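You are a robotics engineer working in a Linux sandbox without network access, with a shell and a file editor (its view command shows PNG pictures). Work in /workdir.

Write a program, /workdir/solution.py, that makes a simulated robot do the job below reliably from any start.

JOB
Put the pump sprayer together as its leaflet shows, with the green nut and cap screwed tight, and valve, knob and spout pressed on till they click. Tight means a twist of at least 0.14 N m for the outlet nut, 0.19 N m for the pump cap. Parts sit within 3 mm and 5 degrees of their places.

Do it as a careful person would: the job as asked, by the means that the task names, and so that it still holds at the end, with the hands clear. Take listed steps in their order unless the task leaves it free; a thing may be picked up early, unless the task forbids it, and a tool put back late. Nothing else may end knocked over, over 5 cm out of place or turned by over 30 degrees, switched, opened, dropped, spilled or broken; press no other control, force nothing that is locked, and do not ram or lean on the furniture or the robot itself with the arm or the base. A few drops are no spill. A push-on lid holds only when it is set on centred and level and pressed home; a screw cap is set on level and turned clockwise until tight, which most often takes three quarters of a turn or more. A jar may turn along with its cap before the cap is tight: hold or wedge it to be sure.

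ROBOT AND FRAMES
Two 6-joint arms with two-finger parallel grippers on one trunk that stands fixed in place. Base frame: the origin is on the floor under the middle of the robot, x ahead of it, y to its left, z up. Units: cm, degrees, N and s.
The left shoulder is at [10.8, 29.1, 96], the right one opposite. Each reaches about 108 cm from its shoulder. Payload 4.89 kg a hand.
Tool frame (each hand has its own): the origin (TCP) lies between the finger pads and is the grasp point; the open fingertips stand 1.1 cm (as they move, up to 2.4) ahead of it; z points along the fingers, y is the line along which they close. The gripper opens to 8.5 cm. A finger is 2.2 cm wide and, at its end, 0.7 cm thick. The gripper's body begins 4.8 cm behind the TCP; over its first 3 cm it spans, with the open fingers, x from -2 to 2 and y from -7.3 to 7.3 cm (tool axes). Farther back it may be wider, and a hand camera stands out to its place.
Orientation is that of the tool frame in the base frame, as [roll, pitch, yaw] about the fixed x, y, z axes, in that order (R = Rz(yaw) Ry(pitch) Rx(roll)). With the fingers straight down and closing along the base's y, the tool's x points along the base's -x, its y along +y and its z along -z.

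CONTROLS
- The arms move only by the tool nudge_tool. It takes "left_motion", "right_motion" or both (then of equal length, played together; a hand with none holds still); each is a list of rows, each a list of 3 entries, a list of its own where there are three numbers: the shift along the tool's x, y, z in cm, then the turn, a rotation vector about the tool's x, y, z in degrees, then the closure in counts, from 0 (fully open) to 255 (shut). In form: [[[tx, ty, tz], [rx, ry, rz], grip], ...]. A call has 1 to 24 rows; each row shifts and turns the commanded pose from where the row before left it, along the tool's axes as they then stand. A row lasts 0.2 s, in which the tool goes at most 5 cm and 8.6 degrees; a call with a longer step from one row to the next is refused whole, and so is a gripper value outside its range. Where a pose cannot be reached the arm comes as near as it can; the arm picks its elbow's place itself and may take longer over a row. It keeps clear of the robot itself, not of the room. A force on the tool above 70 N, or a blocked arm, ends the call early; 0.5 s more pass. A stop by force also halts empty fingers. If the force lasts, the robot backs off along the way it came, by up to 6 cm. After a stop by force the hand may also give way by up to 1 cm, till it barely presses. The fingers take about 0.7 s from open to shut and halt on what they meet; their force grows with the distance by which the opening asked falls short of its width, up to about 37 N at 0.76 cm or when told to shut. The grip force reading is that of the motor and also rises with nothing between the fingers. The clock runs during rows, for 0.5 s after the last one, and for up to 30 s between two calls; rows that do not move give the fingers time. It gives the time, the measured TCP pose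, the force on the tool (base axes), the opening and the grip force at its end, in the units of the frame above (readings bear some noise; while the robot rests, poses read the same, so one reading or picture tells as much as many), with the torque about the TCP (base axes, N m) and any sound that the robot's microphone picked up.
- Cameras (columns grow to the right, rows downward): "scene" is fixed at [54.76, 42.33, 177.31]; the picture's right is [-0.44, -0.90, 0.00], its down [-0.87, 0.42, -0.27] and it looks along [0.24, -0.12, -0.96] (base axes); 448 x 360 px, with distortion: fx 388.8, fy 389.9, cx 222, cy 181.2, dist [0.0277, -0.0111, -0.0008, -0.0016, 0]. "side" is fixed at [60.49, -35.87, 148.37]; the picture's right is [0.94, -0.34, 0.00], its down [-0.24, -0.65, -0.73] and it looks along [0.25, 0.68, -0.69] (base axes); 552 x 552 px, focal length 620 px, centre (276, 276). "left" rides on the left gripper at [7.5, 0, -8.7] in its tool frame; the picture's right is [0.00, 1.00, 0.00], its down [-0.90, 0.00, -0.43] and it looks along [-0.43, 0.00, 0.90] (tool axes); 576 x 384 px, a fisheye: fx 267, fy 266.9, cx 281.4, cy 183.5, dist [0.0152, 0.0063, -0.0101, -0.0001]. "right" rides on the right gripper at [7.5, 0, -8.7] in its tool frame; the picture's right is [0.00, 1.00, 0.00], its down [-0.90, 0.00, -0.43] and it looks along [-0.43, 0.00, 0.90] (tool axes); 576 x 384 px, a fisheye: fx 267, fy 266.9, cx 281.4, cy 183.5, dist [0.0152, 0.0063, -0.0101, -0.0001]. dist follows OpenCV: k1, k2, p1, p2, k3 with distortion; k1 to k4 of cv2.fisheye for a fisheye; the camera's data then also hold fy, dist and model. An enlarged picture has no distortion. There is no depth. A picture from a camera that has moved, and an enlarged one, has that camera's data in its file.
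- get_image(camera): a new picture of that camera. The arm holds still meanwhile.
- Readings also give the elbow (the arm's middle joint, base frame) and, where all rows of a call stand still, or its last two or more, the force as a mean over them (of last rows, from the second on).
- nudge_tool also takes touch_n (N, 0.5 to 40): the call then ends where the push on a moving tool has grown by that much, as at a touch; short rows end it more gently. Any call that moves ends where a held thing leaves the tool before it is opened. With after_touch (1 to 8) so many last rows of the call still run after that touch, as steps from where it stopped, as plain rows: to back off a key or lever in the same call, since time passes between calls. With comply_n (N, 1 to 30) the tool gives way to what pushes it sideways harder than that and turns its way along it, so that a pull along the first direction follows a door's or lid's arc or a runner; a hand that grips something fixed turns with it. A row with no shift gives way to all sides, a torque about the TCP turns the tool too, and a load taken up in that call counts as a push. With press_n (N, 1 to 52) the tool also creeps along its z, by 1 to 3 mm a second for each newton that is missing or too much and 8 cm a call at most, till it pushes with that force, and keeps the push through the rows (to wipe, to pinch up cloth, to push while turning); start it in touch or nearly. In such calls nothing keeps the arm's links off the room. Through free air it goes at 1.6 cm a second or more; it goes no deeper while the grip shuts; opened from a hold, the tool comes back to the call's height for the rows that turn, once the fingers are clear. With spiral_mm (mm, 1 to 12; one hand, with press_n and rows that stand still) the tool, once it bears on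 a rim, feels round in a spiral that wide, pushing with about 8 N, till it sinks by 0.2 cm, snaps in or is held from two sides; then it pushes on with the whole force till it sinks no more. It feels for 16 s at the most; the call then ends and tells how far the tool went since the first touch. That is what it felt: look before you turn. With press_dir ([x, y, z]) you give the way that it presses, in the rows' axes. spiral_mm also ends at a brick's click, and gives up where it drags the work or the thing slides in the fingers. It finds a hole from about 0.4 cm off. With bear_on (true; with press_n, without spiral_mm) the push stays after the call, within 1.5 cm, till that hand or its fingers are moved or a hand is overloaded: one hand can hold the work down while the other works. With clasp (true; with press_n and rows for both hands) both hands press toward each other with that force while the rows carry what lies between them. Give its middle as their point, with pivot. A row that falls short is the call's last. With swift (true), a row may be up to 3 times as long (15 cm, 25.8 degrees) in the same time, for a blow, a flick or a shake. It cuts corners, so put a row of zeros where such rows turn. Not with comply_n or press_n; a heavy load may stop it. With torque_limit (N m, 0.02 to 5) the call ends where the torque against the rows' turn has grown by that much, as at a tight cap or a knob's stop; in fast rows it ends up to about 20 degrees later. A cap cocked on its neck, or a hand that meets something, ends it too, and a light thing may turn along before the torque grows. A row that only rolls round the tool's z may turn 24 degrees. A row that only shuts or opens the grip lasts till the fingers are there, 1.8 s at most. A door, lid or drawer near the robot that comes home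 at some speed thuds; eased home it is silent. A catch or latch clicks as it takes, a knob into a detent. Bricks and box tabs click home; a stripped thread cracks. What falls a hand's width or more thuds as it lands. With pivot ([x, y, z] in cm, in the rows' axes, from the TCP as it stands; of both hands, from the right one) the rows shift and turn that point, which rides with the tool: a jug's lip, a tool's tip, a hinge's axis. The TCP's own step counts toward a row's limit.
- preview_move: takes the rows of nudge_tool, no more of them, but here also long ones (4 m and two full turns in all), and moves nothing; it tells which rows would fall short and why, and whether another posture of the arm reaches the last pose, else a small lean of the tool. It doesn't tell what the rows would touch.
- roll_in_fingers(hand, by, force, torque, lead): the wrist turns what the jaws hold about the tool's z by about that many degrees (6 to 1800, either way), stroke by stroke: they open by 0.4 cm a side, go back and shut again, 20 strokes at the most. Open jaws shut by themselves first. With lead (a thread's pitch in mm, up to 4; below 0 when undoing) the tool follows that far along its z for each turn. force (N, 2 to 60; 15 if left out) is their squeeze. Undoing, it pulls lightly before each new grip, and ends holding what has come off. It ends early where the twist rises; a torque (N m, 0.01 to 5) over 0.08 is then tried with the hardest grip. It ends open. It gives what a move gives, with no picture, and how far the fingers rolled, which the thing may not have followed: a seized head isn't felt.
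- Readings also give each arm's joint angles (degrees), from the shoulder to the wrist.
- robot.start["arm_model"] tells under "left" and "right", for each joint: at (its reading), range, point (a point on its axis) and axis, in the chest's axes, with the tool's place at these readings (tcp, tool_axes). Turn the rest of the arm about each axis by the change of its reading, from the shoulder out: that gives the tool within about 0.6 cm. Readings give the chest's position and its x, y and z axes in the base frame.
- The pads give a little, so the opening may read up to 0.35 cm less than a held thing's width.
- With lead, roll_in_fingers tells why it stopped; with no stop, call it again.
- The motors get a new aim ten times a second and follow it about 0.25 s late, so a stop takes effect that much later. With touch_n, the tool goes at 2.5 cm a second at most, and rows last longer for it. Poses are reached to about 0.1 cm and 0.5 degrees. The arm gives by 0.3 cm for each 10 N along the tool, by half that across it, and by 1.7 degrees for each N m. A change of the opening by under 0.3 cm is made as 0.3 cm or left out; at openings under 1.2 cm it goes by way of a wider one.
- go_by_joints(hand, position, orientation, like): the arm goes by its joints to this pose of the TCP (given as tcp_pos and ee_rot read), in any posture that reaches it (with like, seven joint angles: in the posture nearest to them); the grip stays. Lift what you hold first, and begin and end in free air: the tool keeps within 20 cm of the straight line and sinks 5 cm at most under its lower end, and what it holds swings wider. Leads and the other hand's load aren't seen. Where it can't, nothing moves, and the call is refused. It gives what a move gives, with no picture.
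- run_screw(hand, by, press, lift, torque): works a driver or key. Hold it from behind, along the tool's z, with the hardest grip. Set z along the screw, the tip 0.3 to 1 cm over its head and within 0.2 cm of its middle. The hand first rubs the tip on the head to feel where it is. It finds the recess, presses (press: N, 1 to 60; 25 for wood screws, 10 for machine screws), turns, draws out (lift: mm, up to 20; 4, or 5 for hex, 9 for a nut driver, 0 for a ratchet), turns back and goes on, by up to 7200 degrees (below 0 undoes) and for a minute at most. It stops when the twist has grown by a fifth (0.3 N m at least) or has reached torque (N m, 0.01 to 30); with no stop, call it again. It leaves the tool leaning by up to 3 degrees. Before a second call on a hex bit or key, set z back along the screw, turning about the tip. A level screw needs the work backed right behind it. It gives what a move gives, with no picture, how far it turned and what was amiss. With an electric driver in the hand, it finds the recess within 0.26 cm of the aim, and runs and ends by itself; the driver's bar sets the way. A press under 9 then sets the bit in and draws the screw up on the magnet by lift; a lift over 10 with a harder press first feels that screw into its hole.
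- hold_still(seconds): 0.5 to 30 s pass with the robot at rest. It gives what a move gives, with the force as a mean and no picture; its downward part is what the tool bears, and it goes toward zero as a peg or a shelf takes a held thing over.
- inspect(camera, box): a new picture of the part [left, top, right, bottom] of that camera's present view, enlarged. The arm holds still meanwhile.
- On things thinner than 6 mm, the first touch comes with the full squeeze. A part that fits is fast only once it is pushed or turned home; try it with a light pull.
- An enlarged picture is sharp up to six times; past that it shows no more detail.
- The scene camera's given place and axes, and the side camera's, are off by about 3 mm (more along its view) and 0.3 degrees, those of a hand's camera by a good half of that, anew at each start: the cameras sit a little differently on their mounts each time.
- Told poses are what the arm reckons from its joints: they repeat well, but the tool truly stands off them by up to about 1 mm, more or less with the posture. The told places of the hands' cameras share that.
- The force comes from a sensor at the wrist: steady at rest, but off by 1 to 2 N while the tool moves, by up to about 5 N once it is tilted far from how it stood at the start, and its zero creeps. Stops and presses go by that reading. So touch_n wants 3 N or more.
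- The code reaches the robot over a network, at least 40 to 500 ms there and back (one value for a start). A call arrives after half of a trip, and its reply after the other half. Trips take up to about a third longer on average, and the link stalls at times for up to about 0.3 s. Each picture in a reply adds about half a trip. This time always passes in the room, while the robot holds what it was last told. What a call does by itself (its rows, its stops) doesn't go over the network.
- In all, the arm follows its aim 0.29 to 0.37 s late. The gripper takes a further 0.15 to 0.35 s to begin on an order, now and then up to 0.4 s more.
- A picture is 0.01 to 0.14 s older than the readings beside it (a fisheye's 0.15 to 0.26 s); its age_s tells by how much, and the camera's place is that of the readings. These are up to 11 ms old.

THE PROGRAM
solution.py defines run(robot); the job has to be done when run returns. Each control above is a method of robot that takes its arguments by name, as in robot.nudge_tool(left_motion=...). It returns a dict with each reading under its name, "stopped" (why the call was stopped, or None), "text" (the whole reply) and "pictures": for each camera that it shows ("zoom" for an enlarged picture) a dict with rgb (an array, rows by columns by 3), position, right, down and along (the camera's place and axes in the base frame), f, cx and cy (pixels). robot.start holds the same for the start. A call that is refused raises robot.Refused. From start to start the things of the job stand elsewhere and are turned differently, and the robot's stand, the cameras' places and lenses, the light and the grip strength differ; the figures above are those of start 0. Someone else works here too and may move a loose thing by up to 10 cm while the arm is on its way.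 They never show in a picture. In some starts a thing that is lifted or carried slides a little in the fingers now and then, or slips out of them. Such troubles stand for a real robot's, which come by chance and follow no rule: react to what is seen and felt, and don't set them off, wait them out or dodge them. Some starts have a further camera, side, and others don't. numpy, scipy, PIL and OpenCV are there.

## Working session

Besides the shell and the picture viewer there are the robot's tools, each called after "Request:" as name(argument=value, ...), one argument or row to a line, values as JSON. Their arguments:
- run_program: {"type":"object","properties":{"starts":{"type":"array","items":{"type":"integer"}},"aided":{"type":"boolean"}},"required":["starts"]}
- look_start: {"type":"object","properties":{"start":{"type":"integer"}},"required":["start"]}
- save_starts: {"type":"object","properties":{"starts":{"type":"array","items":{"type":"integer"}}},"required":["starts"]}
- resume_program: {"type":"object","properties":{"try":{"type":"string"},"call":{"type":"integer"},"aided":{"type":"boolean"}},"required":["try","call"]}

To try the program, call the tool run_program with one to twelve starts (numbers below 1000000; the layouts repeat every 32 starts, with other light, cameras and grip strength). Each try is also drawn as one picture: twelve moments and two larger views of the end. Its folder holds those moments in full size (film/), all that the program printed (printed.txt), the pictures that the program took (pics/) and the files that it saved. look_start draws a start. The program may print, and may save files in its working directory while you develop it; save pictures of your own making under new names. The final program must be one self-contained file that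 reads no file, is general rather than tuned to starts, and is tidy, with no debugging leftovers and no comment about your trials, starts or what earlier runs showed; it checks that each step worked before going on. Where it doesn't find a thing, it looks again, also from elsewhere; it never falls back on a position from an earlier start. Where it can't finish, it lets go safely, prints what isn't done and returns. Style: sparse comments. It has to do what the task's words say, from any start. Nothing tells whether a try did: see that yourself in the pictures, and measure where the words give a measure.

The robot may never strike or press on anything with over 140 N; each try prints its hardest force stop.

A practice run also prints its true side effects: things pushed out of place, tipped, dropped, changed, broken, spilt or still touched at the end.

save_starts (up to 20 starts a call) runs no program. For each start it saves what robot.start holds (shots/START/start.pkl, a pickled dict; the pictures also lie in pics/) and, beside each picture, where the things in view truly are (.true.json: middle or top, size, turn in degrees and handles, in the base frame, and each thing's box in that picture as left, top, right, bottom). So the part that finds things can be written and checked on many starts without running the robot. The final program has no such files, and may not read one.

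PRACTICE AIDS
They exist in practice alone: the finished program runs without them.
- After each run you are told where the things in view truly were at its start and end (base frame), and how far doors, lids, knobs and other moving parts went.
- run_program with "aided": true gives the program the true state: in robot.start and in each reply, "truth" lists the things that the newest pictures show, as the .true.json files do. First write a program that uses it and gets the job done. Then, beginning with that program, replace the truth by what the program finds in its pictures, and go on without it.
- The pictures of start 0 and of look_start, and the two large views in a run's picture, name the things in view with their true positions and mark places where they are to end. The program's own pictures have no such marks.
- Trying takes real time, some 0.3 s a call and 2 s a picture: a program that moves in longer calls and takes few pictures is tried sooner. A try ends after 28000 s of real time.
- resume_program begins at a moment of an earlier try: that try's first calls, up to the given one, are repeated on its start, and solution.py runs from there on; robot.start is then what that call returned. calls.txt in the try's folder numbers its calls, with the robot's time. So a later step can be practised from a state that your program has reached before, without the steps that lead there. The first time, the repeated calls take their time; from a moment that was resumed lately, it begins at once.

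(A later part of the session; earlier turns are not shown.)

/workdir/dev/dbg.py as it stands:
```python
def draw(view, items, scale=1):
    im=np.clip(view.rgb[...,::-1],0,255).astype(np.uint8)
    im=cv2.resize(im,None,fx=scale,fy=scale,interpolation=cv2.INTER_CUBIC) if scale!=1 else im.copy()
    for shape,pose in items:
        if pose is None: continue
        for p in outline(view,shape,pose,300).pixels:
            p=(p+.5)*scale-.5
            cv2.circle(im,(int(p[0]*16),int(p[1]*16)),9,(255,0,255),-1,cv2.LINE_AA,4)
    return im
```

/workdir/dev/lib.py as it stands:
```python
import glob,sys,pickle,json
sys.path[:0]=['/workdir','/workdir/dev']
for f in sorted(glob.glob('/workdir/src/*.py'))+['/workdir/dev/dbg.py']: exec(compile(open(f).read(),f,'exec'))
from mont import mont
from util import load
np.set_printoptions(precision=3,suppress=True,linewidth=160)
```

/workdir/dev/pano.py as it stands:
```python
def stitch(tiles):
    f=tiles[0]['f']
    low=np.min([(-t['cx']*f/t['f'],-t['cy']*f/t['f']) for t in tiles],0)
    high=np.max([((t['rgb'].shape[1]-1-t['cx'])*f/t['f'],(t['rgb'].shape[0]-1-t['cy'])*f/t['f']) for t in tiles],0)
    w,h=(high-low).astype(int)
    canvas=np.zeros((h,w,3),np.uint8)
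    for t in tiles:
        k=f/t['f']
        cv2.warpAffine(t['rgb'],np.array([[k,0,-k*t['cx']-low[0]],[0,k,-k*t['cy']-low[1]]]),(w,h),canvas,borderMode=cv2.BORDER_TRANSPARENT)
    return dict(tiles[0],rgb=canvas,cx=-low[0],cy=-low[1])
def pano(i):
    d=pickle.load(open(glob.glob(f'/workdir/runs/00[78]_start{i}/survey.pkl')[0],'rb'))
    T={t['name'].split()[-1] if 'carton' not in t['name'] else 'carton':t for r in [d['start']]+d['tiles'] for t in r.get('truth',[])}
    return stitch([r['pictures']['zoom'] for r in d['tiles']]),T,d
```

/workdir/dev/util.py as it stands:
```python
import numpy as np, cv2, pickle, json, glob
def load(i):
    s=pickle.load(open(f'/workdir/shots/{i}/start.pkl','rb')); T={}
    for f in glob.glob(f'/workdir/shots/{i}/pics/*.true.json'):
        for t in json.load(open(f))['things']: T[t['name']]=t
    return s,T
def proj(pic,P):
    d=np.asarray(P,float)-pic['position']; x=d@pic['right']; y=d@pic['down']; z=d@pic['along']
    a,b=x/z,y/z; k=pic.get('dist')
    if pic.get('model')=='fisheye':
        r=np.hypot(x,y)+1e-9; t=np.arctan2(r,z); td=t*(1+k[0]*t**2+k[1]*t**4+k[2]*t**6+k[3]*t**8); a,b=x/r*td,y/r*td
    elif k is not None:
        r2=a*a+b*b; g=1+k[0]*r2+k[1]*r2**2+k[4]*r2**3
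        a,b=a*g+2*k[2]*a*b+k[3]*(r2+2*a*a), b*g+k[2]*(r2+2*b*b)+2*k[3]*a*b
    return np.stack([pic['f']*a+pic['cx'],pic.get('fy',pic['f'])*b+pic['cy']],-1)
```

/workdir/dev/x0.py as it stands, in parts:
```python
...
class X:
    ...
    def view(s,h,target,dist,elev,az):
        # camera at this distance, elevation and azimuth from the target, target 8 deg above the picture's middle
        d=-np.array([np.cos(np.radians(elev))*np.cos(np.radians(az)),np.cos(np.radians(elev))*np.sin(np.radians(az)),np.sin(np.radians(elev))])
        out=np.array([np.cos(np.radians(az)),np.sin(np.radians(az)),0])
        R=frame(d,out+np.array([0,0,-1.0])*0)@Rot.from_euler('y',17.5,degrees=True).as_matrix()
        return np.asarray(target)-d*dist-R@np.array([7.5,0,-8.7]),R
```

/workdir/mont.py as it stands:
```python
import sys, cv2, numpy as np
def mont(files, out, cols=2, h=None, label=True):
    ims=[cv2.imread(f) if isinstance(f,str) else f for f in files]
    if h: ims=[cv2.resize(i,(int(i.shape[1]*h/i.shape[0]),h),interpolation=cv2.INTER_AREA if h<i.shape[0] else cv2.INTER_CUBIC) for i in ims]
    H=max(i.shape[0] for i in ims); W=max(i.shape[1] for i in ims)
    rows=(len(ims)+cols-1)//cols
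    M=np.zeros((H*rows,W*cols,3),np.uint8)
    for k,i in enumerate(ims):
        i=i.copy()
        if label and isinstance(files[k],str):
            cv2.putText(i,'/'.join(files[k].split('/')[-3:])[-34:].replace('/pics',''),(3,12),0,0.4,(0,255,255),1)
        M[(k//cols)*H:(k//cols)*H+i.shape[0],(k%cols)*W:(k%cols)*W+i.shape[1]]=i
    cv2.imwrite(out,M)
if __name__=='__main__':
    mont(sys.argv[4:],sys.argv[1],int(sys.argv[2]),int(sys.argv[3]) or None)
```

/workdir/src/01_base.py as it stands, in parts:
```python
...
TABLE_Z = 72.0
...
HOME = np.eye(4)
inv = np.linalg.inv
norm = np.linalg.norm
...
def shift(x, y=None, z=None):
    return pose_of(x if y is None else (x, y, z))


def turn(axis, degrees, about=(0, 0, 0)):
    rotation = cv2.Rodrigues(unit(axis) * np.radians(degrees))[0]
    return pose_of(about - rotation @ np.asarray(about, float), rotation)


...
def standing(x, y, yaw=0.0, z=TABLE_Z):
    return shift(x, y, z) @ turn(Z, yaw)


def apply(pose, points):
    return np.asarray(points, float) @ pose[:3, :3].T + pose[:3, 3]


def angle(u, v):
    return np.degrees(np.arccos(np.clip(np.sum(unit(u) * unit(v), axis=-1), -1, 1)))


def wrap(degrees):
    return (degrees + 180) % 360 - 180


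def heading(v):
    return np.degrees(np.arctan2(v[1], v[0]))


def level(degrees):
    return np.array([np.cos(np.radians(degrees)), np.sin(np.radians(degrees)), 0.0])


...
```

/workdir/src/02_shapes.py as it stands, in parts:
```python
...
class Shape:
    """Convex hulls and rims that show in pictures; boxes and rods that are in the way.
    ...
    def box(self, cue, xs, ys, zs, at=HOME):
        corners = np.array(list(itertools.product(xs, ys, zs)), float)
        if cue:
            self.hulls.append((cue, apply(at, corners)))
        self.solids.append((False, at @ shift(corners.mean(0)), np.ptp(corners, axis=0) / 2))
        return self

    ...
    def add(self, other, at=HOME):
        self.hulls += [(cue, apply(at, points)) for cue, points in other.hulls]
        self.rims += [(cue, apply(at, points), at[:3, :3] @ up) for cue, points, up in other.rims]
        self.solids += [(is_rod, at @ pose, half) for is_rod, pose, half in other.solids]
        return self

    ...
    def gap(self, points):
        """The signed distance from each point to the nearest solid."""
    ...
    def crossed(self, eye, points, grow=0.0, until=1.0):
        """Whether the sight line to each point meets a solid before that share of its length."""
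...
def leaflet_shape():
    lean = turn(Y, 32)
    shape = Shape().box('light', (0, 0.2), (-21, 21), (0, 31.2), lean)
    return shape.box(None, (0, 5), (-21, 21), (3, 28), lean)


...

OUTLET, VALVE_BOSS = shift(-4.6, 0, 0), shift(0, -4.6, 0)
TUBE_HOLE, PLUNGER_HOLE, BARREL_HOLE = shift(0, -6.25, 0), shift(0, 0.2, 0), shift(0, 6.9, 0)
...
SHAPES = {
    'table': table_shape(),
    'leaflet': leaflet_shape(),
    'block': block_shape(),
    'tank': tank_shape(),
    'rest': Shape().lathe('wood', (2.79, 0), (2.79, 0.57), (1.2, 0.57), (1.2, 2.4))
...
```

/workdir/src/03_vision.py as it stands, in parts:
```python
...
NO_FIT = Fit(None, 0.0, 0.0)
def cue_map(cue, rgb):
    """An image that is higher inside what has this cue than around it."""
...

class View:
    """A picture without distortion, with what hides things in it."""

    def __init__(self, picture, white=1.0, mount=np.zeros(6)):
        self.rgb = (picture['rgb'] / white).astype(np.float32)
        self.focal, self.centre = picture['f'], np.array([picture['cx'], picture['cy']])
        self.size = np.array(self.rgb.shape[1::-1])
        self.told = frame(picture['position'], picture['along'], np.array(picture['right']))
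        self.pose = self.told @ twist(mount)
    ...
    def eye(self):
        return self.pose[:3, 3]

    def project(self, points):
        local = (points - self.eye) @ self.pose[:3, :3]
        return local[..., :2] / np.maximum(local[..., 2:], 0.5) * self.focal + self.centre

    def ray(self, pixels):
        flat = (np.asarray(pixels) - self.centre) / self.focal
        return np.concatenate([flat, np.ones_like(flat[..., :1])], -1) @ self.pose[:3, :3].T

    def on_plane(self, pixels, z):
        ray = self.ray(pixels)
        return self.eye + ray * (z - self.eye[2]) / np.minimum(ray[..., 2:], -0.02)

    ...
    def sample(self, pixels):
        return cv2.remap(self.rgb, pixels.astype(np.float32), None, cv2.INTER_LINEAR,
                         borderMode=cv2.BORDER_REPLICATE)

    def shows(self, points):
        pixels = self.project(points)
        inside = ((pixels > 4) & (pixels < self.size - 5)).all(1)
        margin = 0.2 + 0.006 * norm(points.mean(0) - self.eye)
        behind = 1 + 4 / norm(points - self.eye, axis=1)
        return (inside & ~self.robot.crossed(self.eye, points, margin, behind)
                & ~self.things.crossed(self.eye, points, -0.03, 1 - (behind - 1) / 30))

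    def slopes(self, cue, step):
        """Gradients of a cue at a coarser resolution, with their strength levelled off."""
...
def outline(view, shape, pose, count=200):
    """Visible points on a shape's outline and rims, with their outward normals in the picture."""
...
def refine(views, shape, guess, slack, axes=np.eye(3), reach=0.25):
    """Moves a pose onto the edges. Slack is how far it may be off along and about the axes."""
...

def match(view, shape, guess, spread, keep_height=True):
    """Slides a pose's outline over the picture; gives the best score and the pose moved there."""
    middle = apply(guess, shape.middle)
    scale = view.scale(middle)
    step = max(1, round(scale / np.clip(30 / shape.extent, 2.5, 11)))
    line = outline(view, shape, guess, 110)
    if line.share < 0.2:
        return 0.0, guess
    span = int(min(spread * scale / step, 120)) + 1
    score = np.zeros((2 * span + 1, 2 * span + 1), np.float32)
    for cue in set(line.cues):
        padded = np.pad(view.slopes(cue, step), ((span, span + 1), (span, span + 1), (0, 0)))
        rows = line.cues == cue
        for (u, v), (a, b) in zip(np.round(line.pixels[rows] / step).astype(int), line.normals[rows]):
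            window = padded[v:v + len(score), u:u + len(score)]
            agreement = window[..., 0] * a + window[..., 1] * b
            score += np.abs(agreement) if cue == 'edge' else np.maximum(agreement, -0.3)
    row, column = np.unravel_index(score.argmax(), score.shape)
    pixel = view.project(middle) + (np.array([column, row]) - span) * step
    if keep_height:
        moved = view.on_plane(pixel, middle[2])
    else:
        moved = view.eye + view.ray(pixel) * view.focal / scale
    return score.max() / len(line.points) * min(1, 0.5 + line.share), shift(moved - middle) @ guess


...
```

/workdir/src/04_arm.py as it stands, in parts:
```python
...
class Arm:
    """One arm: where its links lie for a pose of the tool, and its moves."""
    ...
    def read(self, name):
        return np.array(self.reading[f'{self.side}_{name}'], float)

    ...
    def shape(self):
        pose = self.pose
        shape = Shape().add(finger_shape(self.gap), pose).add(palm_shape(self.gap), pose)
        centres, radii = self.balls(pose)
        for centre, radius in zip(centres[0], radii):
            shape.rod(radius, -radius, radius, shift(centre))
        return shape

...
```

View /workdir/tmp/a.png

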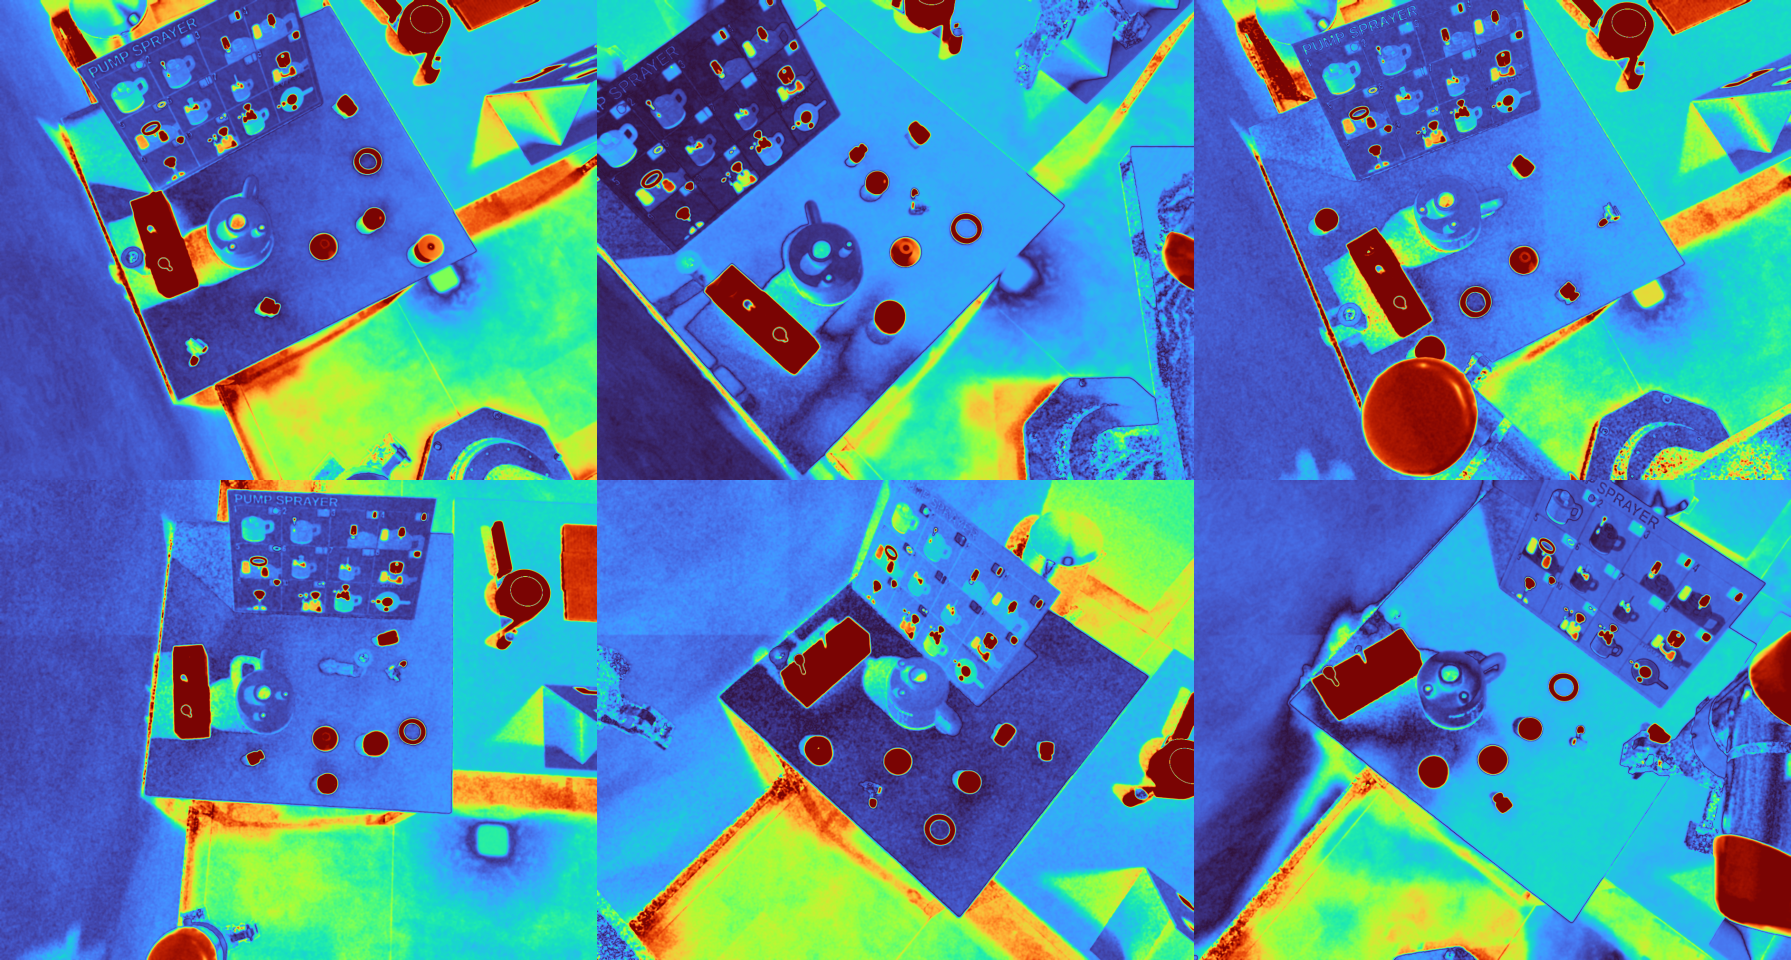

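```bash
cd /workdir && python3 - <<'E'
s=open('src/03_vision.py').read()
old=s[s.index('def match('):]
new='''def match(view, shape, guess, spread, keep_height=True, detail=30):
    """Slides a pose's outline over the picture; gives the best score and the pose moved there."""
    middle = apply(guess, shape.middle)
    scale = view.scale(middle)
    step = max(1, round(scale / np.clip(detail / shape.extent, detail / 20, detail / 2.7)))
    line = outline(view, shape, guess, 110)
    if line.share < 0.2:
        return 0.0, guess
    span = int(min(spread * scale / step, 150)) + 1
    score = np.zeros((2 * span + 1, 2 * span + 1), np.float32)
    for cue in set(line.cues):
        padded = np.pad(view.slopes(cue, step), ((span, span + 1), (span, span + 1), (0, 0)))
        rows = line.cues == cue
        for (u, v), (a, b) in zip(np.round(line.pixels[rows] / step).astype(int), line.normals[rows]):
            window = padded[v:v + len(score), u:u + len(score)]
            agreement = window[..., 0] * a + window[..., 1] * b
            score += np.abs(agreement) if cue == 'edge' else np.maximum(agreement, -0.3)
    row, column = np.unravel_index(score.argmax(), score.shape)
    pixel = view.project(middle) + (np.array([column, row]) - span) * step
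    if keep_height:
        moved = view.on_plane(pixel, middle[2])
    else:
        moved = view.eye + view.ray(pixel) * view.focal / scale
    return score.max() / len(line.points) * min(1, 0.5 + line.share), shift(moved - middle) @ guess


def locate(view, shape, guesses, spread, slack, axes=np.eye(3), keep_height=True, tries=3):
    """The best fit of a shape within that spread of any of the guesses."""
    ranked = sorted((match(view, shape, guess, spread, keep_height) for guess in guesses),
                    key=lambda item: -item[0])
    best, best_rank = NO_FIT, 0.0
    for score, pose in ranked[:tries]:
        if score > 0.7 * ranked[0][0]:
            score, pose = match(view, shape, pose, 0.12 * shape.extent, keep_height, 75)
            fit = refine([view], shape, pose, slack, axes, max(0.25, 0.03 * shape.extent))
            if fit.support + score > best_rank:
                best, best_rank = fit, fit.support + score
    return best
'''
s=s.replace(old,new)
open('src/03_vision.py','w').write(s)
E
cat > tmp/s1.py <<'E'
exec(open('/workdir/dev/lib.py').read()); exec(open('/workdir/dev/pano.py').read())
ims=[]
class R: pass
for i in range(16):
    p,T,d=pano(i); v=View(p)
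    for side,rd in zip(('left','right'),d['readings']):
        r=R(); r.start=d['start']; a=Arm(r,side); a.reading=rd; v.robot.add(a.shape())
    t=time.time()
    mid=v.on_plane(v.size/2,TABLE_Z)
    pose=standing(*mid[:2])
    facing=heading(mid)
    f=locate(v,SHAPES['table'],[pose@turn(Z,facing+k) for k in range(-45,45,3)],25,(3,3,.01,.01,.01,5))
    f=locate(v,SHAPES['table'],[f.pose@turn(Z,k) for k in range(-6,7,2)],4,(3,3,.01,.01,.01,5))
    tb=f.pose
    g=locate(v,SHAPES['leaflet'],[tb@standing(x,y,k,0) for x in (8,) for y in (-10,10) for k in range(-16,17,4)],14,(3,3,.01,.01,.01,5))
    rel=inv(tb)@g.pose
    print(i,round(time.time()-t,1),mid[:2],tb[:2,3],round(heading(tb[:3,0]),1),round(f.support,2),apply(inv(tb),T['rest']['centre'])[:2] if 'rest' in T else '', '| leaf',rel[:2,3],round(heading(rel[:3,0]),1),round(g.support,2))
    if i in (0,4,5,10,13,14): ims.append(draw(v,[(SHAPES['table'],tb),(SHAPES['leaflet'],g.pose)]))
mont(ims,'tmp/a.png',3,520)
E
sed -i 's/cv2.circle(im,(int(p\[0\]\*16),int(p\[1\]\*16)),9,/cv2.circle(im,(int(p[0]*16),int(p[1]*16)),9 if im.shape[0]<900 else 24,/' dev/dbg.py; python3 tmp/s1.py
```

```text
0 0.8 [80.985 28.818] [95.834 30.044] -0.1 0.55  | leaf [9.912 0.77 ] 5.1 0.6
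1 0.7 [77.039 18.139] [86.01 25.18] -0.0 0.69 [-18.808  -5.885] | leaf [10.418 -5.124] 1.8 0.65
2 0.8 [70.929 39.841] [80.295 34.878] 0.4 0.63 [-18.131  -5.462] | leaf [11.12  1.6 ] -2.0 0.69
3 0.8 [80.148 22.023] [90.865 24.912] -0.1 0.79 [-18.651  -5.659] | leaf [  8.264 -11.346] 5.3 0.63
4 0.8 [ 59.743 -40.362] [ 74.637 -47.022] -45.0 0.81 [-18.852  -5.238] | leaf [12.127  4.151] -0.1 0.57
5 0.8 [68.434 23.237] [80.417 24.979] -0.3 0.57 [-18.186  -5.777] | leaf [11.304 -3.179] -2.4 0.67
6 0.8 [69.212 26.051] [85.511 24.721] -0.1 0.59 [-18.305  -5.443] | leaf [11.117 -4.027] 0.7 0.72
7 0.8 [76.408 27.807] [90.684 24.333] 0.1 0.75  | leaf [11.96   8.652] 3.2 0.43
8 0.8 [85.187 34.21 ] [90.9   34.843] 0.1 0.78  | leaf [12.541 -3.107] 3.8 0.73
9 0.8 [71.267 31.583] [85.455 29.252] 0.0 0.69 [-18.255  -4.952] | leaf [11.995  1.328] -0.2 0.64
10 0.8 [86.238 29.96 ] [100.768  29.132] -0.0 0.79  | leaf [ 9.678 -3.652] 0.8 0.71
11 0.8 [60.147  5.232] [85.69  20.793] -0.1 0.4 [-18.505   8.475] | leaf [ 9.609 13.467] -5.9 0.7
12 0.8 [80.147 30.046] [90.714 29.669] -0.0 0.58  | leaf [11.781  7.788] -3.9 0.55
13 0.8 [78.724 30.587] [90.42  29.268] -0.2 0.67 [-18.205  -5.021] | leaf [ 5.166 10.816] -3.9 0.45
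14 0.7 [ 65.565 -24.088] [ 74.577 -32.028] -44.7 0.64 [-18.21   -5.728] | leaf [11.474 -4.516] -4.4 0.59
15 0.7 [67.79  26.586] [86.334 29.355] -0.2 0.74 [-19.12   -5.107] | leaf [5.057 5.271] 7.9 0.73
```

View /workdir/tmp/a.png

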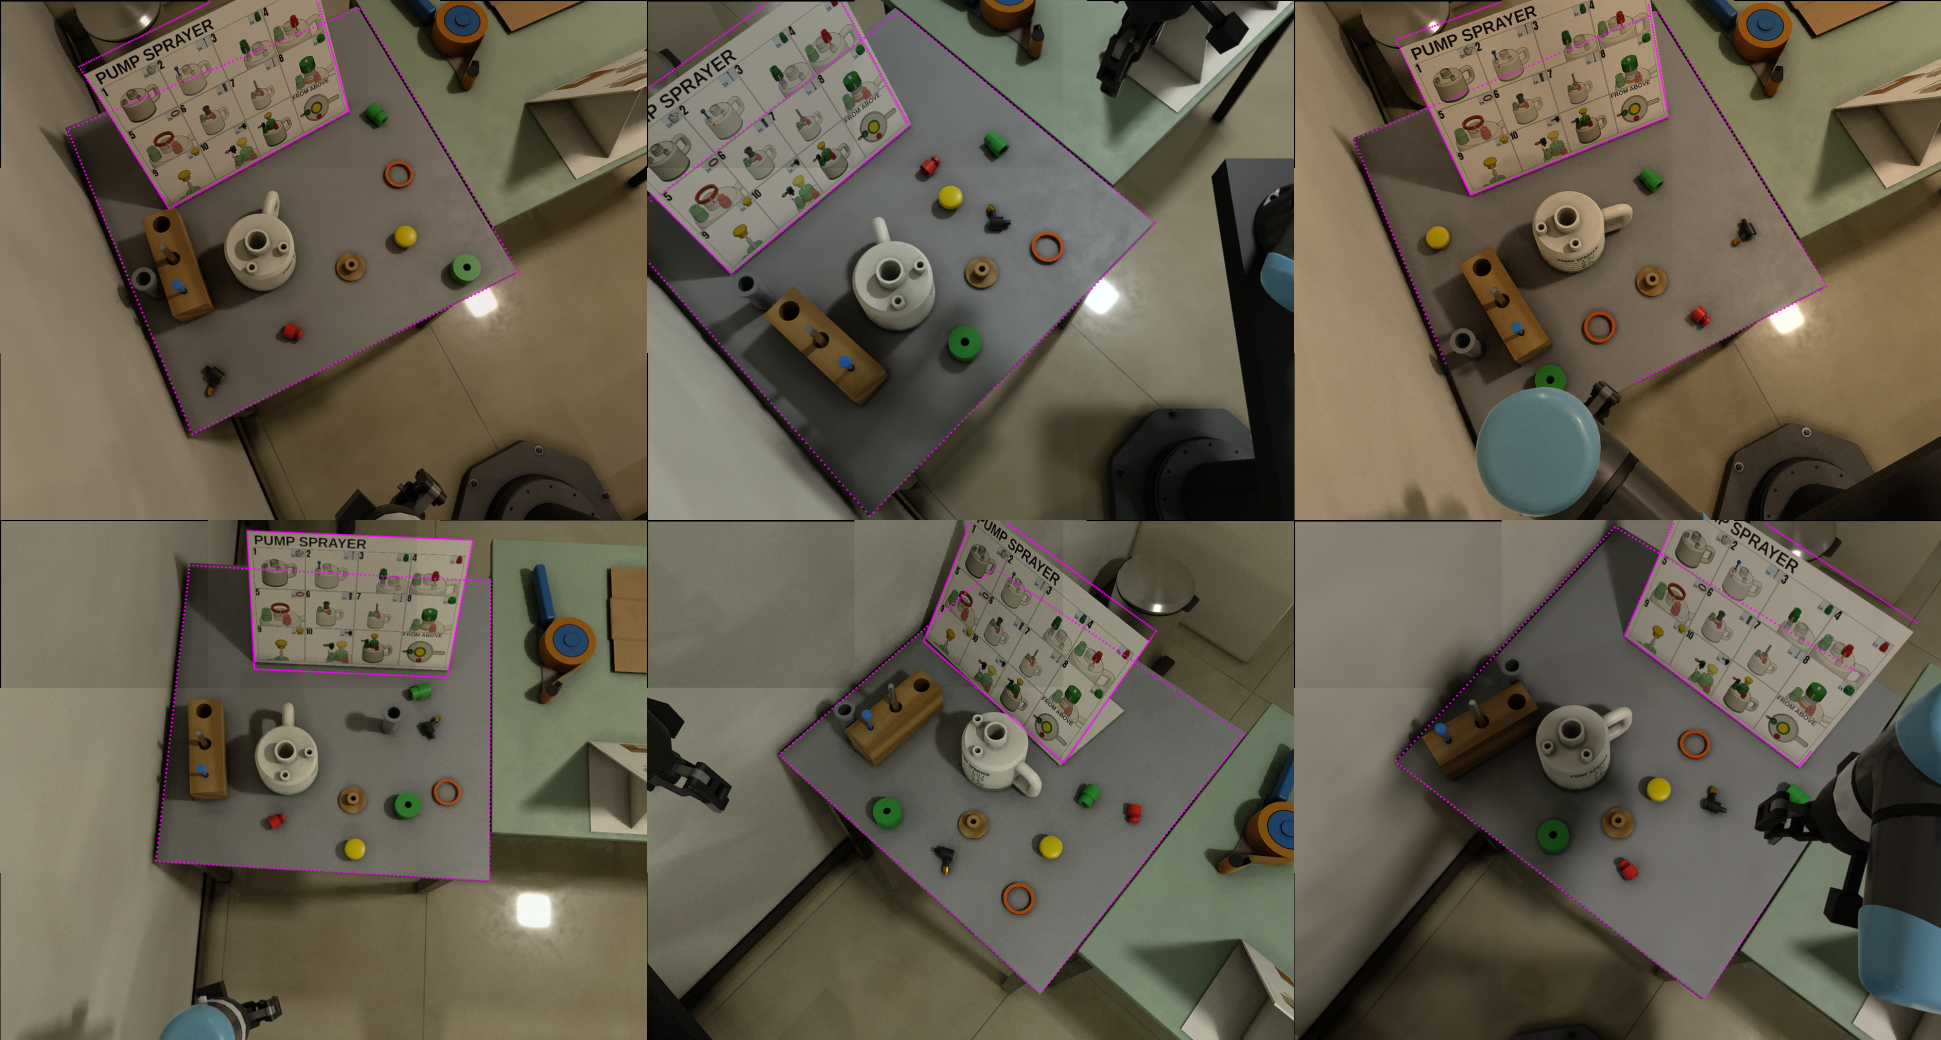

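```bash
cd /workdir && cat > tmp/s2.py <<'E'
exec(open('/workdir/dev/lib.py').read()); exec(open('/workdir/dev/pano.py').read())
data=[]
for i in range(16):
    p,T,d=pano(i); v=View(p)
    mid=v.on_plane(v.size/2,TABLE_Z); facing=heading(mid)
    f=locate(v,SHAPES['table'],[standing(*mid[:2])@turn(Z,facing+k) for k in range(-45,45,3)],45,(3,3,.01,.01,.01,5))
    f=locate(v,SHAPES['table'],[f.pose@turn(Z,k) for k in range(-6,7,2)],4,(3,3,.01,.01,.01,5))
    g=locate(v,SHAPES['leaflet'],[f.pose@standing(x,y,k,0) for x in (8,) for y in (-10,10) for k in range(-16,17,4)],14,(3,3,.01,.01,.01,5))
    data.append((v,f.pose,g.pose))
for lean in (20,24,27,30,33):
  for L in (28,29,29.7,30.5):
    out=[]
    for W in (41,42):
        sh=Shape().box('light',(0,.2),(-W/2,W/2),(0,L),turn(Y,lean))
        out.append(np.mean([refine([v],sh,g,(3,3,.01,.01,.01,5),reach=2).support for v,_,g in data]))
    print(lean,L,np.round(out,2))
for a in (66,67,68):
    out=[]
    for b in (67,68,69):
        sh=Shape().box('edge',(-a/2,a/2),(-b/2,b/2),(-.01,0))
        out.append(np.mean([refine([v],sh,f,(3,3,.01,.01,.01,5),reach=1).support for v,f,g in data]))
    print(a,np.round(out,2))
E
python3 tmp/s2.py
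```

```text
20 28 [0.49 0.49]
20 29 [0.51 0.5 ]
20 29.7 [0.5  0.49]
20 30.5 [0.49 0.51]
24 28 [0.54 0.56]
24 29 [0.53 0.57]
24 29.7 [0.56 0.58]
24 30.5 [0.53 0.55]
27 28 [0.55 0.62]
27 29 [0.62 0.66]
27 29.7 [0.58 0.64]
27 30.5 [0.59 0.64]
30 28 [0.6  0.59]
30 29 [0.56 0.59]
30 29.7 [0.53 0.56]
30 30.5 [0.62 0.63]
33 28 [0.54 0.56]
33 29 [0.51 0.51]
33 29.7 [0.65 0.67]
33 30.5 [0.6  0.61]
66 [0.57 0.67 0.6 ]
67 [0.58 0.67 0.62]
68 [0.57 0.66 0.6 ]
```

```bash
cd /workdir && python3 - <<'E'
s=open('src/02_shapes.py').read()
s=s.replace("lean = turn(Y, 32)","lean = turn(Y, 27.5)").replace("(0, 31.2), lean","(0, 29.6), lean")
s=s.replace("return shape.box(None, (0, 5), (-21, 21), (3, 28), lean)","return shape.box(None, (0, 5), (-21, 21), (3, 28), lean).box(None, (0, 19), (-21, 21), (0, 1))")
open('src/02_shapes.py','w').write(s)
s=open('src/03_vision.py').read()
s=s.replace('''class View:''','''def stitch(tiles):
    """One picture of enlarged ones that overlap, with their exposures evened out."""
    focal = tiles[0]['f']
    warps = [np.array([[1, 0, -t['cx']], [0, 1, -t['cy']]]) * focal / t['f'] for t in tiles]
    low = np.min([warp[:, 2] for warp in warps], 0)
    high = np.max([warp @ [*t['rgb'].shape[1::-1], 1] for warp, t in zip(warps, tiles)], 0)
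    width, height = (high - low).astype(int)
    whole, filled = np.zeros((height, width, 3), np.float32), np.zeros((height, width), bool)
    for warp, tile in zip(warps, tiles):
        warp[:, 2] -= low
        padded = np.dstack([tile['rgb'], np.ones(tile['rgb'].shape[:2])]).astype(np.float32)
        placed = cv2.warpAffine(padded, warp, (width, height))
        rgb, covered = placed[..., :3], placed[..., 3] > 0.99
        shared = covered & filled
        if shared.any():
            rgb = rgb * whole[shared].mean() / rgb[shared].mean()
        whole[covered & ~filled] = rgb[covered & ~filled]
        filled |= covered
    return dict(tiles[0], rgb=whole, cx=-low[0], cy=-low[1])


class View:''')
open('src/03_vision.py','w').write(s)
E
cat > src/05_scene.py <<'E'


# ---------------------------------------------------------------- where things are

PARTS = ('tube', 'nut', 'valve', 'ring', 'barrel', 'plunger', 'cap', 'knob', 'spout')
# how a part comes to rest on its side: the slant of its axis, and its turns about that axis
LYING = {'tube': (87, [0]), 'nut': (90, [0]), 'valve': (90, [0]), 'barrel': (86.7, [0]),
         'plunger': (92.5, [0]), 'cap': (90, [0]), 'knob': (68, [0]), 'spout': (90, [82, -82])}
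UPSIDE_DOWN = ('nut', 'valve', 'barrel', 'cap', 'knob')
HOLES = {'tube': TUBE_HOLE @ shift(0, 0, 1.2), 'plunger': PLUNGER_HOLE @ shift(0, 0, 1.2)}
BLOB_CUES = {'tube': 'blue', 'nut': 'green', 'valve': 'red', 'ring': 'orange', 'cap': 'green',
             'knob': 'yellow', 'spout': 'dark', 'block': 'wood', 'rest': 'wood'}
FLAT = (2, 2, 0.01, 0.01, 0.01, 10)


def resting(name, pose):
    """The pose shifted so that the part rests on the table with its middle over the origin."""
    middle = apply(pose, SHAPES[name].middle)
    return shift(-middle[0], -middle[1], TABLE_Z - apply(pose, SHAPES[name].corners)[:, 2].min()) @ pose


def stances(name, step=15):
    """The ways in which a thing may stand or lie on the table."""
    turns = [turn(Z, yaw) for yaw in range(0, 360, step)]
    if name in ('tank', 'block'):
        return [resting(name, pose) for pose in turns]
    poses = [] if name in ('tube', 'spout') else [HOME]
    if name in UPSIDE_DOWN:
        poses.append(turn(X, 180))
    if name in LYING:
        slant, rolls = LYING[name]
        poses += [pose @ turn(Y, slant) @ turn(Z, roll) for pose in turns for roll in rolls]
    return [resting(name, pose) for pose in poses]


class Scene:
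    """The last known pose of each thing. Parts that are mounted go with the tank."""

    def __init__(self):
        self.poses, self.mounted = {}, {}

    def put(self, name, pose):
        self.poses[name] = pose
        if name == 'tank':
            self.poses.update({part: pose @ seat for part, seat in self.mounted.items()})

    def middle(self, name):
        return apply(self.poses[name], SHAPES[name].middle)

    def shape(self, skip=()):
        shape = Shape()
        for name, pose in self.poses.items():
            if name not in skip:
                shape.add(SHAPES[name], pose)
        return shape

    def clearance(self, points, radii=0.0, skip=()):
        """The distance from each ball to the nearest thing, up to 4 cm."""
        flat = points.reshape(-1, 3)
        radii = np.broadcast_to(radii, points.shape[:-1]).ravel()
        best = np.full(len(flat), 4.0)
        for name, pose in self.poses.items():
            if name not in skip:
                offset = flat - self.middle(name)
                reach = 999 if name == 'table' else 1.3 * SHAPES[name].extent + 4 + radii
                near = np.flatnonzero(np.einsum('ij,ij->i', offset, offset) < reach ** 2)
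                gaps = SHAPES[name].gap(apply(inv(pose), flat[near])) - radii[near]
                best[near] = np.minimum(best[near], gaps)
        return best.reshape(points.shape[:-1])

    def table_points(self, step, border=0.0):
        xs, ys = (np.linspace(border - h, h - border, round(2 * (h - border) / step) + 1)
                  for h in TABLE_HALF)
        return apply(self.poses['table'], [(x, y, 0) for x in xs for y in ys])

    def over_table(self, points, border=0.0):
        local = apply(inv(self.poses['table']), points)
        return (np.abs(local[..., :2]) < np.subtract(TABLE_HALF, border)).all(-1)

    def white(self, view):
        """The colour cast of a camera, from the well-lit part of the grey table."""
        points = self.table_points(1.5, 2)
        colours = view.sample(view.project(points[view.shows(points)])[None])[0]
        colours = colours[colours.mean(1) > np.percentile(colours.mean(1), 40)]
        colour = np.median(colours, 0)
        return colour / colour.mean()

    def find_table(self, view):
        """Finds the table and the leaflet, which stands at its back."""
        ahead = view.on_plane(view.size / 2, TABLE_Z)
        guesses = [standing(*ahead[:2], yaw) for yaw in range(0, 180, 3)]
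        table = locate(view, SHAPES['table'], guesses, 45, FLAT).pose
        if table is None:
            return False
        options = []
        for quarter in range(4):
            pose = table @ turn(Z, 90 * quarter)
            if angle(pose[:3, 0], pose[:3, 3] * [1, 1, 0]) < 75:
                guesses = [pose @ standing(8, y, yaw, 0) for y in (-10, 10) for yaw in range(-16, 17, 4)]
                options.append((locate(view, SHAPES['leaflet'], guesses, 14, FLAT), pose))
        leaflet, table = max(options, key=lambda option: option[0].support)
        table = locate(view, SHAPES['table'], [table @ turn(Z, yaw) for yaw in (-2, 0, 2)], 3, FLAT)
        if min(table.support, leaflet.support) < 0.25:
            return False
        self.poses.update(table=table.pose, leaflet=leaflet.pose)
        return True

    def blobs(self, view, name):
        """Places on the table that have the colour of a thing."""
        smooth = cv2.GaussianBlur(view.rgb, (0, 0), 1.2)
        if BLOB_CUES[name] == 'dark':
            grey = np.clip(smooth.mean(-1), 0, 255).astype(np.uint8)
            mask = grey < 0.55 * cv2.medianBlur(grey, 91)
        else:
            mask = cue_map(BLOB_CUES[name], smooth)[..., 0] > 0.4
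        mask = cv2.morphologyEx(mask.astype(np.uint8), cv2.MORPH_OPEN, np.ones((3, 3)))
        _, _, stats, centres = cv2.connectedComponentsWithStats(mask)
        spots = view.on_plane(centres[1:], TABLE_Z + 1.3)
        areas = stats[1:, cv2.CC_STAT_AREA] / np.array([view.scale(spot) for spot in spots]) ** 2
        likely = self.over_table(spots, -3) & (areas > 0.7)
        if likely.any():
            likely &= ~view.things.crossed(view.eye, spots) & ~view.robot.crossed(view.eye, spots)
        return [spots[i] for i in np.argsort(-areas) if likely[i]][:8]

    def search(self, view, name):
        """The best fit of a thing anywhere on the table."""
        shape, fits = SHAPES[name], []
        view.things = self.shape(skip=('table', name))
        if name in HOLES and 'block' in self.poses:
            fits.append(locate(view, shape, [self.poses['block'] @ HOLES[name]], 0.5, FLAT))
            if fits[0].support > 0.5:
                return fits[0]
        if name in BLOB_CUES:
            spots, spread = self.blobs(view, name), 2 + 0.4 * shape.extent
        else:
            spots, spread = self.table_points(22, 11), 13
        for spot in spots:
            guesses = [shift(spot[0], spot[1], 0) @ pose for pose in stances(name)]
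            fits.append(locate(view, shape, guesses, spread, FLAT))
        fits = [fit for fit in fits if fit.pose is not None
                and self.over_table(apply(fit.pose, shape.middle))]
        return max(fits, key=lambda fit: fit.support * min(1, 0.4 + fit.share), default=NO_FIT)
E
sed -i "s/^OUTLET, VALVE_BOSS = /TABLE_HALF = (33.5, 34.0)\nOUTLET, VALVE_BOSS = /" src/02_shapes.py
cat > dev/pano.py <<'E'
class R: pass
def pano(i):
    d=pickle.load(open(glob.glob(f'/workdir/runs/00[78]_start{i}/survey.pkl')[0],'rb'))
    T={t['name'].split()[-1] if 'carton' not in t['name'] else 'carton':t for r in [d['start']]+d['tiles'] for t in r.get('truth',[])}
    tiles=[r['pictures']['zoom'] for r in d['tiles']]
    rob=Shape()
    for side,rd in zip(('left','right'),d['readings']):
        r=R(); r.start=d['start']; a=Arm(r,side); a.reading=rd; rob.add(a.shape())
    return stitch([tiles[k] for k in (4,1,3,5,7,0,2,6,8)]),T,rob
def versus(name,pose,T):
    if pose is None: return 'NONE'
    if name not in T: return 'nt'
    t=T[name]; c=np.array(t['centre'],float)
    if name=='tank':
        c=c-3*level(t['yaw']); return '%.1f/%.0f'%(norm((pose[:3,3]-c)[:2]),wrap(heading(pose[:3,0])-t['yaw']))
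    e=norm((apply(pose,SHAPES[name].middle)-c)[:2])
    if name=='block': return '%.1f/%.0f'%(e,wrap(heading(pose[:3,0])-t['yaw']))
    tl=np.radians(t['tilt']); y=np.radians(t['yaw']); a=np.array([np.sin(y)*np.sin(tl),-np.cos(y)*np.sin(tl),np.cos(tl)])
    return '%.1f/%.0f'%(e,angle(a,pose[:3,2]))
E
cat > tmp/s1.py <<'E'
exec(open('/workdir/dev/lib.py').read()); exec(open('/workdir/dev/pano.py').read())
ims=[]
for i in map(int,sys.argv[1:]):
    p,T,rob=pano(i); v=View(p); v.robot=rob; sc=Scene(); t=time.time()
    ok=sc.find_table(v); w=sc.white(v); v=View(p,w); v.robot=rob
    out=[]
    for n in ('tank','block','rest','cap','knob','ring','nut','valve','tube','plunger','barrel','spout'):
        f=sc.search(v,n)
        if f.pose is not None: sc.put(n,f.pose)
        out.append('%s %.2f %s'%(n[:4],f.support,versus(n,f.pose,T)))
    print(i,ok,round(time.time()-t),' | '.join(out),flush=True)
    v.things=Shape(); ims.append(draw(v,[(SHAPES[n],q) for n,q in sc.poses.items()]))
mont(ims,'tmp/a%s.png'%sys.argv[1],2,800)
E
export OMP_NUM_THREADS=1; (python3 tmp/s1.py 0 1 2 3 4 5 6 7 > tmp/o1 2>&1 & python3 tmp/s1.py 8 9 10 11 12 13 14 15 > tmp/o2 2>&1; wait); cat tmp/o1 tmp/o2
```

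```text
0 True 23 tank 0.77 0.5/-84 | bloc 0.82 nt | rest 0.73 nt | cap 0.86 0.6/0 | knob 0.95 0.6/0 | ring 0.53 0.6/0 | nut 0.92 0.6/1 | valv 0.88 0.5/90 | tube 0.98 0.4/0 | plun 0.87 0.4/0 | barr 0.95 0.5/0 | spou 0.75 0.5/0
1 True 18 tank 0.87 0.3/0 | bloc 0.09 nt | rest 0.77 0.3/0 | cap 0.94 0.2/0 | knob 0.98 0.3/0 | ring 0.40 51.1/0 | nut 0.80 0.4/1 | valv 0.41 43.1/95 | tube 0.00 NONE | plun 0.61 47.7/0 | barr 0.73 52.4/87 | spou 0.48 36.0/150
2 True 22 tank 0.70 0.7/51 | bloc 0.72 0.8/0 | rest 0.75 0.6/0 | cap 0.97 0.6/0 | knob 0.97 0.7/0 | ring 0.77 0.5/0 | nut 0.88 0.5/0 | valv 0.69 1.0/91 | tube 0.89 0.8/0 | plun 0.84 0.9/0 | barr 0.86 0.9/0 | spou 0.53 46.3/67
3 True 22 tank 0.79 0.4/-11 | bloc 0.30 nt | rest 0.84 0.2/0 | cap 0.94 0.2/0 | knob 1.00 0.2/0 | ring 0.86 0.3/0 | nut 0.83 0.3/1 | valv 0.88 0.2/89 | tube 0.98 0.3/0 | plun 0.88 0.3/0 | barr 0.90 31.6/180 | spou 0.58 28.1/98
4 True 20 tank 0.70 0.7/-16 | bloc 0.69 nt | rest 0.74 0.6/0 | cap 0.96 0.5/0 | knob 0.97 0.6/0 | ring 0.68 0.6/0 | nut 0.96 0.7/0 | valv 0.82 0.7/90 | tube 1.00 0.5/0 | plun 0.87 0.5/0 | barr 0.92 7.7/180 | spou 0.79 0.6/0
5 True 30 tank 0.76 0.3/-6 | bloc 0.14 43.2/-81 | rest 0.80 0.4/0 | cap 0.45 41.7/90 | knob 0.67 45.2/68 | ring 0.74 0.4/0 | nut 0.29 38.7/75 | valv 0.81 0.5/89 | tube 0.00 NONE | plun 0.69 32.9/92 | barr 0.65 22.0/180 | spou 0.70 0.4/1
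6 True 21 tank 0.78 0.2/3 | bloc 0.89 nt | rest 0.80 0.3/0 | cap 0.91 0.3/0 | knob 0.94 0.3/0 | ring 0.79 0.3/0 | nut 0.96 0.2/1 | valv 0.90 0.3/90 | tube 0.98 0.4/0 | plun 0.88 0.4/0 | barr 0.74 28.7/87 | spou 0.59 0.3/3
7 True 21 tank 0.79 0.2/-71 | bloc 0.82 0.3/-0 | rest 0.72 nt | cap 0.93 0.4/0 | knob 1.00 0.4/0 | ring 0.77 0.4/0 | nut 0.90 0.4/0 | valv 0.73 0.3/90 | tube 0.98 0.3/0 | plun 0.96 0.3/0 | barr 0.91 12.7/180 | spou 0.56 0.2/3
8 True 23 tank 0.65 0.6/68 | bloc 0.83 0.3/0 | rest 0.81 nt | cap 0.94 0.2/0 | knob 1.00 0.3/0 | ring 0.78 0.4/0 | nut 0.88 0.2/0 | valv 0.93 0.4/90 | tube 0.99 0.2/0 | plun 0.91 0.3/0 | barr 0.83 39.7/87 | spou 0.90 0.2/0
9 True 21 tank 0.79 0.3/-17 | bloc 0.85 0.5/0 | rest 0.81 0.4/0 | cap 0.94 0.3/0 | knob 1.00 0.4/0 | ring 0.76 0.3/0 | nut 0.86 0.4/1 | valv 0.86 0.4/91 | tube 0.99 0.4/0 | plun 0.89 0.5/0 | barr 0.84 41.0/87 | spou 0.80 0.4/1
10 True 22 tank 0.85 0.5/-1 | bloc 0.29 nt | rest 0.80 nt | cap 0.93 0.6/0 | knob 0.98 0.6/0 | ring 0.74 0.7/0 | nut 0.75 0.6/0 | valv 0.75 0.5/90 | tube 0.96 0.5/0 | plun 0.83 0.5/0 | barr 0.72 44.0/87 | spou 0.80 0.7/1
11 True 21 tank 0.85 0.5/0 | bloc 0.80 0.5/0 | rest 0.78 0.3/0 | cap 0.94 0.3/0 | knob 0.99 0.4/0 | ring 0.73 0.4/0 | nut 0.92 0.4/1 | valv 0.88 0.4/88 | tube 0.98 0.4/0 | plun 0.83 0.4/0 | barr 0.75 15.9/87 | spou 0.71 0.4/2
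12 True 20 tank 0.72 0.2/-172 | bloc 0.88 0.2/0 | rest 0.71 nt | cap 0.91 0.2/0 | knob 0.98 0.2/0 | ring 0.69 0.2/0 | nut 0.79 0.2/0 | valv 0.88 0.1/91 | tube 0.91 0.2/0 | plun 0.90 0.2/0 | barr 0.92 35.8/87 | spou 0.76 0.3/3
13 True 21 tank 0.87 0.1/1 | bloc 0.81 0.3/-0 | rest 0.69 0.4/0 | cap 0.96 0.3/0 | knob 1.00 0.5/0 | ring 0.70 0.5/0 | nut 0.94 0.5/0 | valv 0.86 0.5/91 | tube 0.96 0.3/0 | plun 0.95 0.2/0 | barr 0.94 0.2/0 | spou 0.65 0.6/0
14 True 20 tank 0.76 0.3/96 | bloc 0.82 nt | rest 0.87 0.3/0 | cap 0.95 0.3/0 | knob 0.98 0.3/0 | ring 0.68 0.3/0 | nut 0.53 28.4/71 | valv 0.86 0.3/90 | tube 0.99 0.3/0 | plun 0.85 0.4/0 | barr 0.83 0.3/0 | spou 0.90 0.2/0
15 True 21 tank 0.81 0.6/-90 | bloc 0.89 0.6/-0 | rest 0.79 0.5/0 | cap 0.94 0.5/0 | knob 0.96 0.4/0 | ring 0.69 0.5/0 | nut 0.96 0.4/1 | valv 0.83 0.5/90 | tube 0.96 0.6/0 | plun 0.73 0.6/0 | barr 0.66 12.7/87 | spou 0.59 32.1/33
```

```bash
cd /workdir && python3 - <<'E'
import cv2,pickle,numpy as np
from mont import mont
a=cv2.imread('tmp/a0.png'); H=800; W=a.shape[1]//2
g=lambda k:a[(k//2)*H:(k//2+1)*H,(k%2)*W:(k%2+1)*W]
s=pickle.load(open('runs/004_start8/shots.pkl','rb'))
mont([g(1),g(5),g(3)]+[s[k][1]['rgb'][...,::-1] for k in (1,2,3)],'tmp/a.png',3,500)
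E
```

```text
(no output)
```

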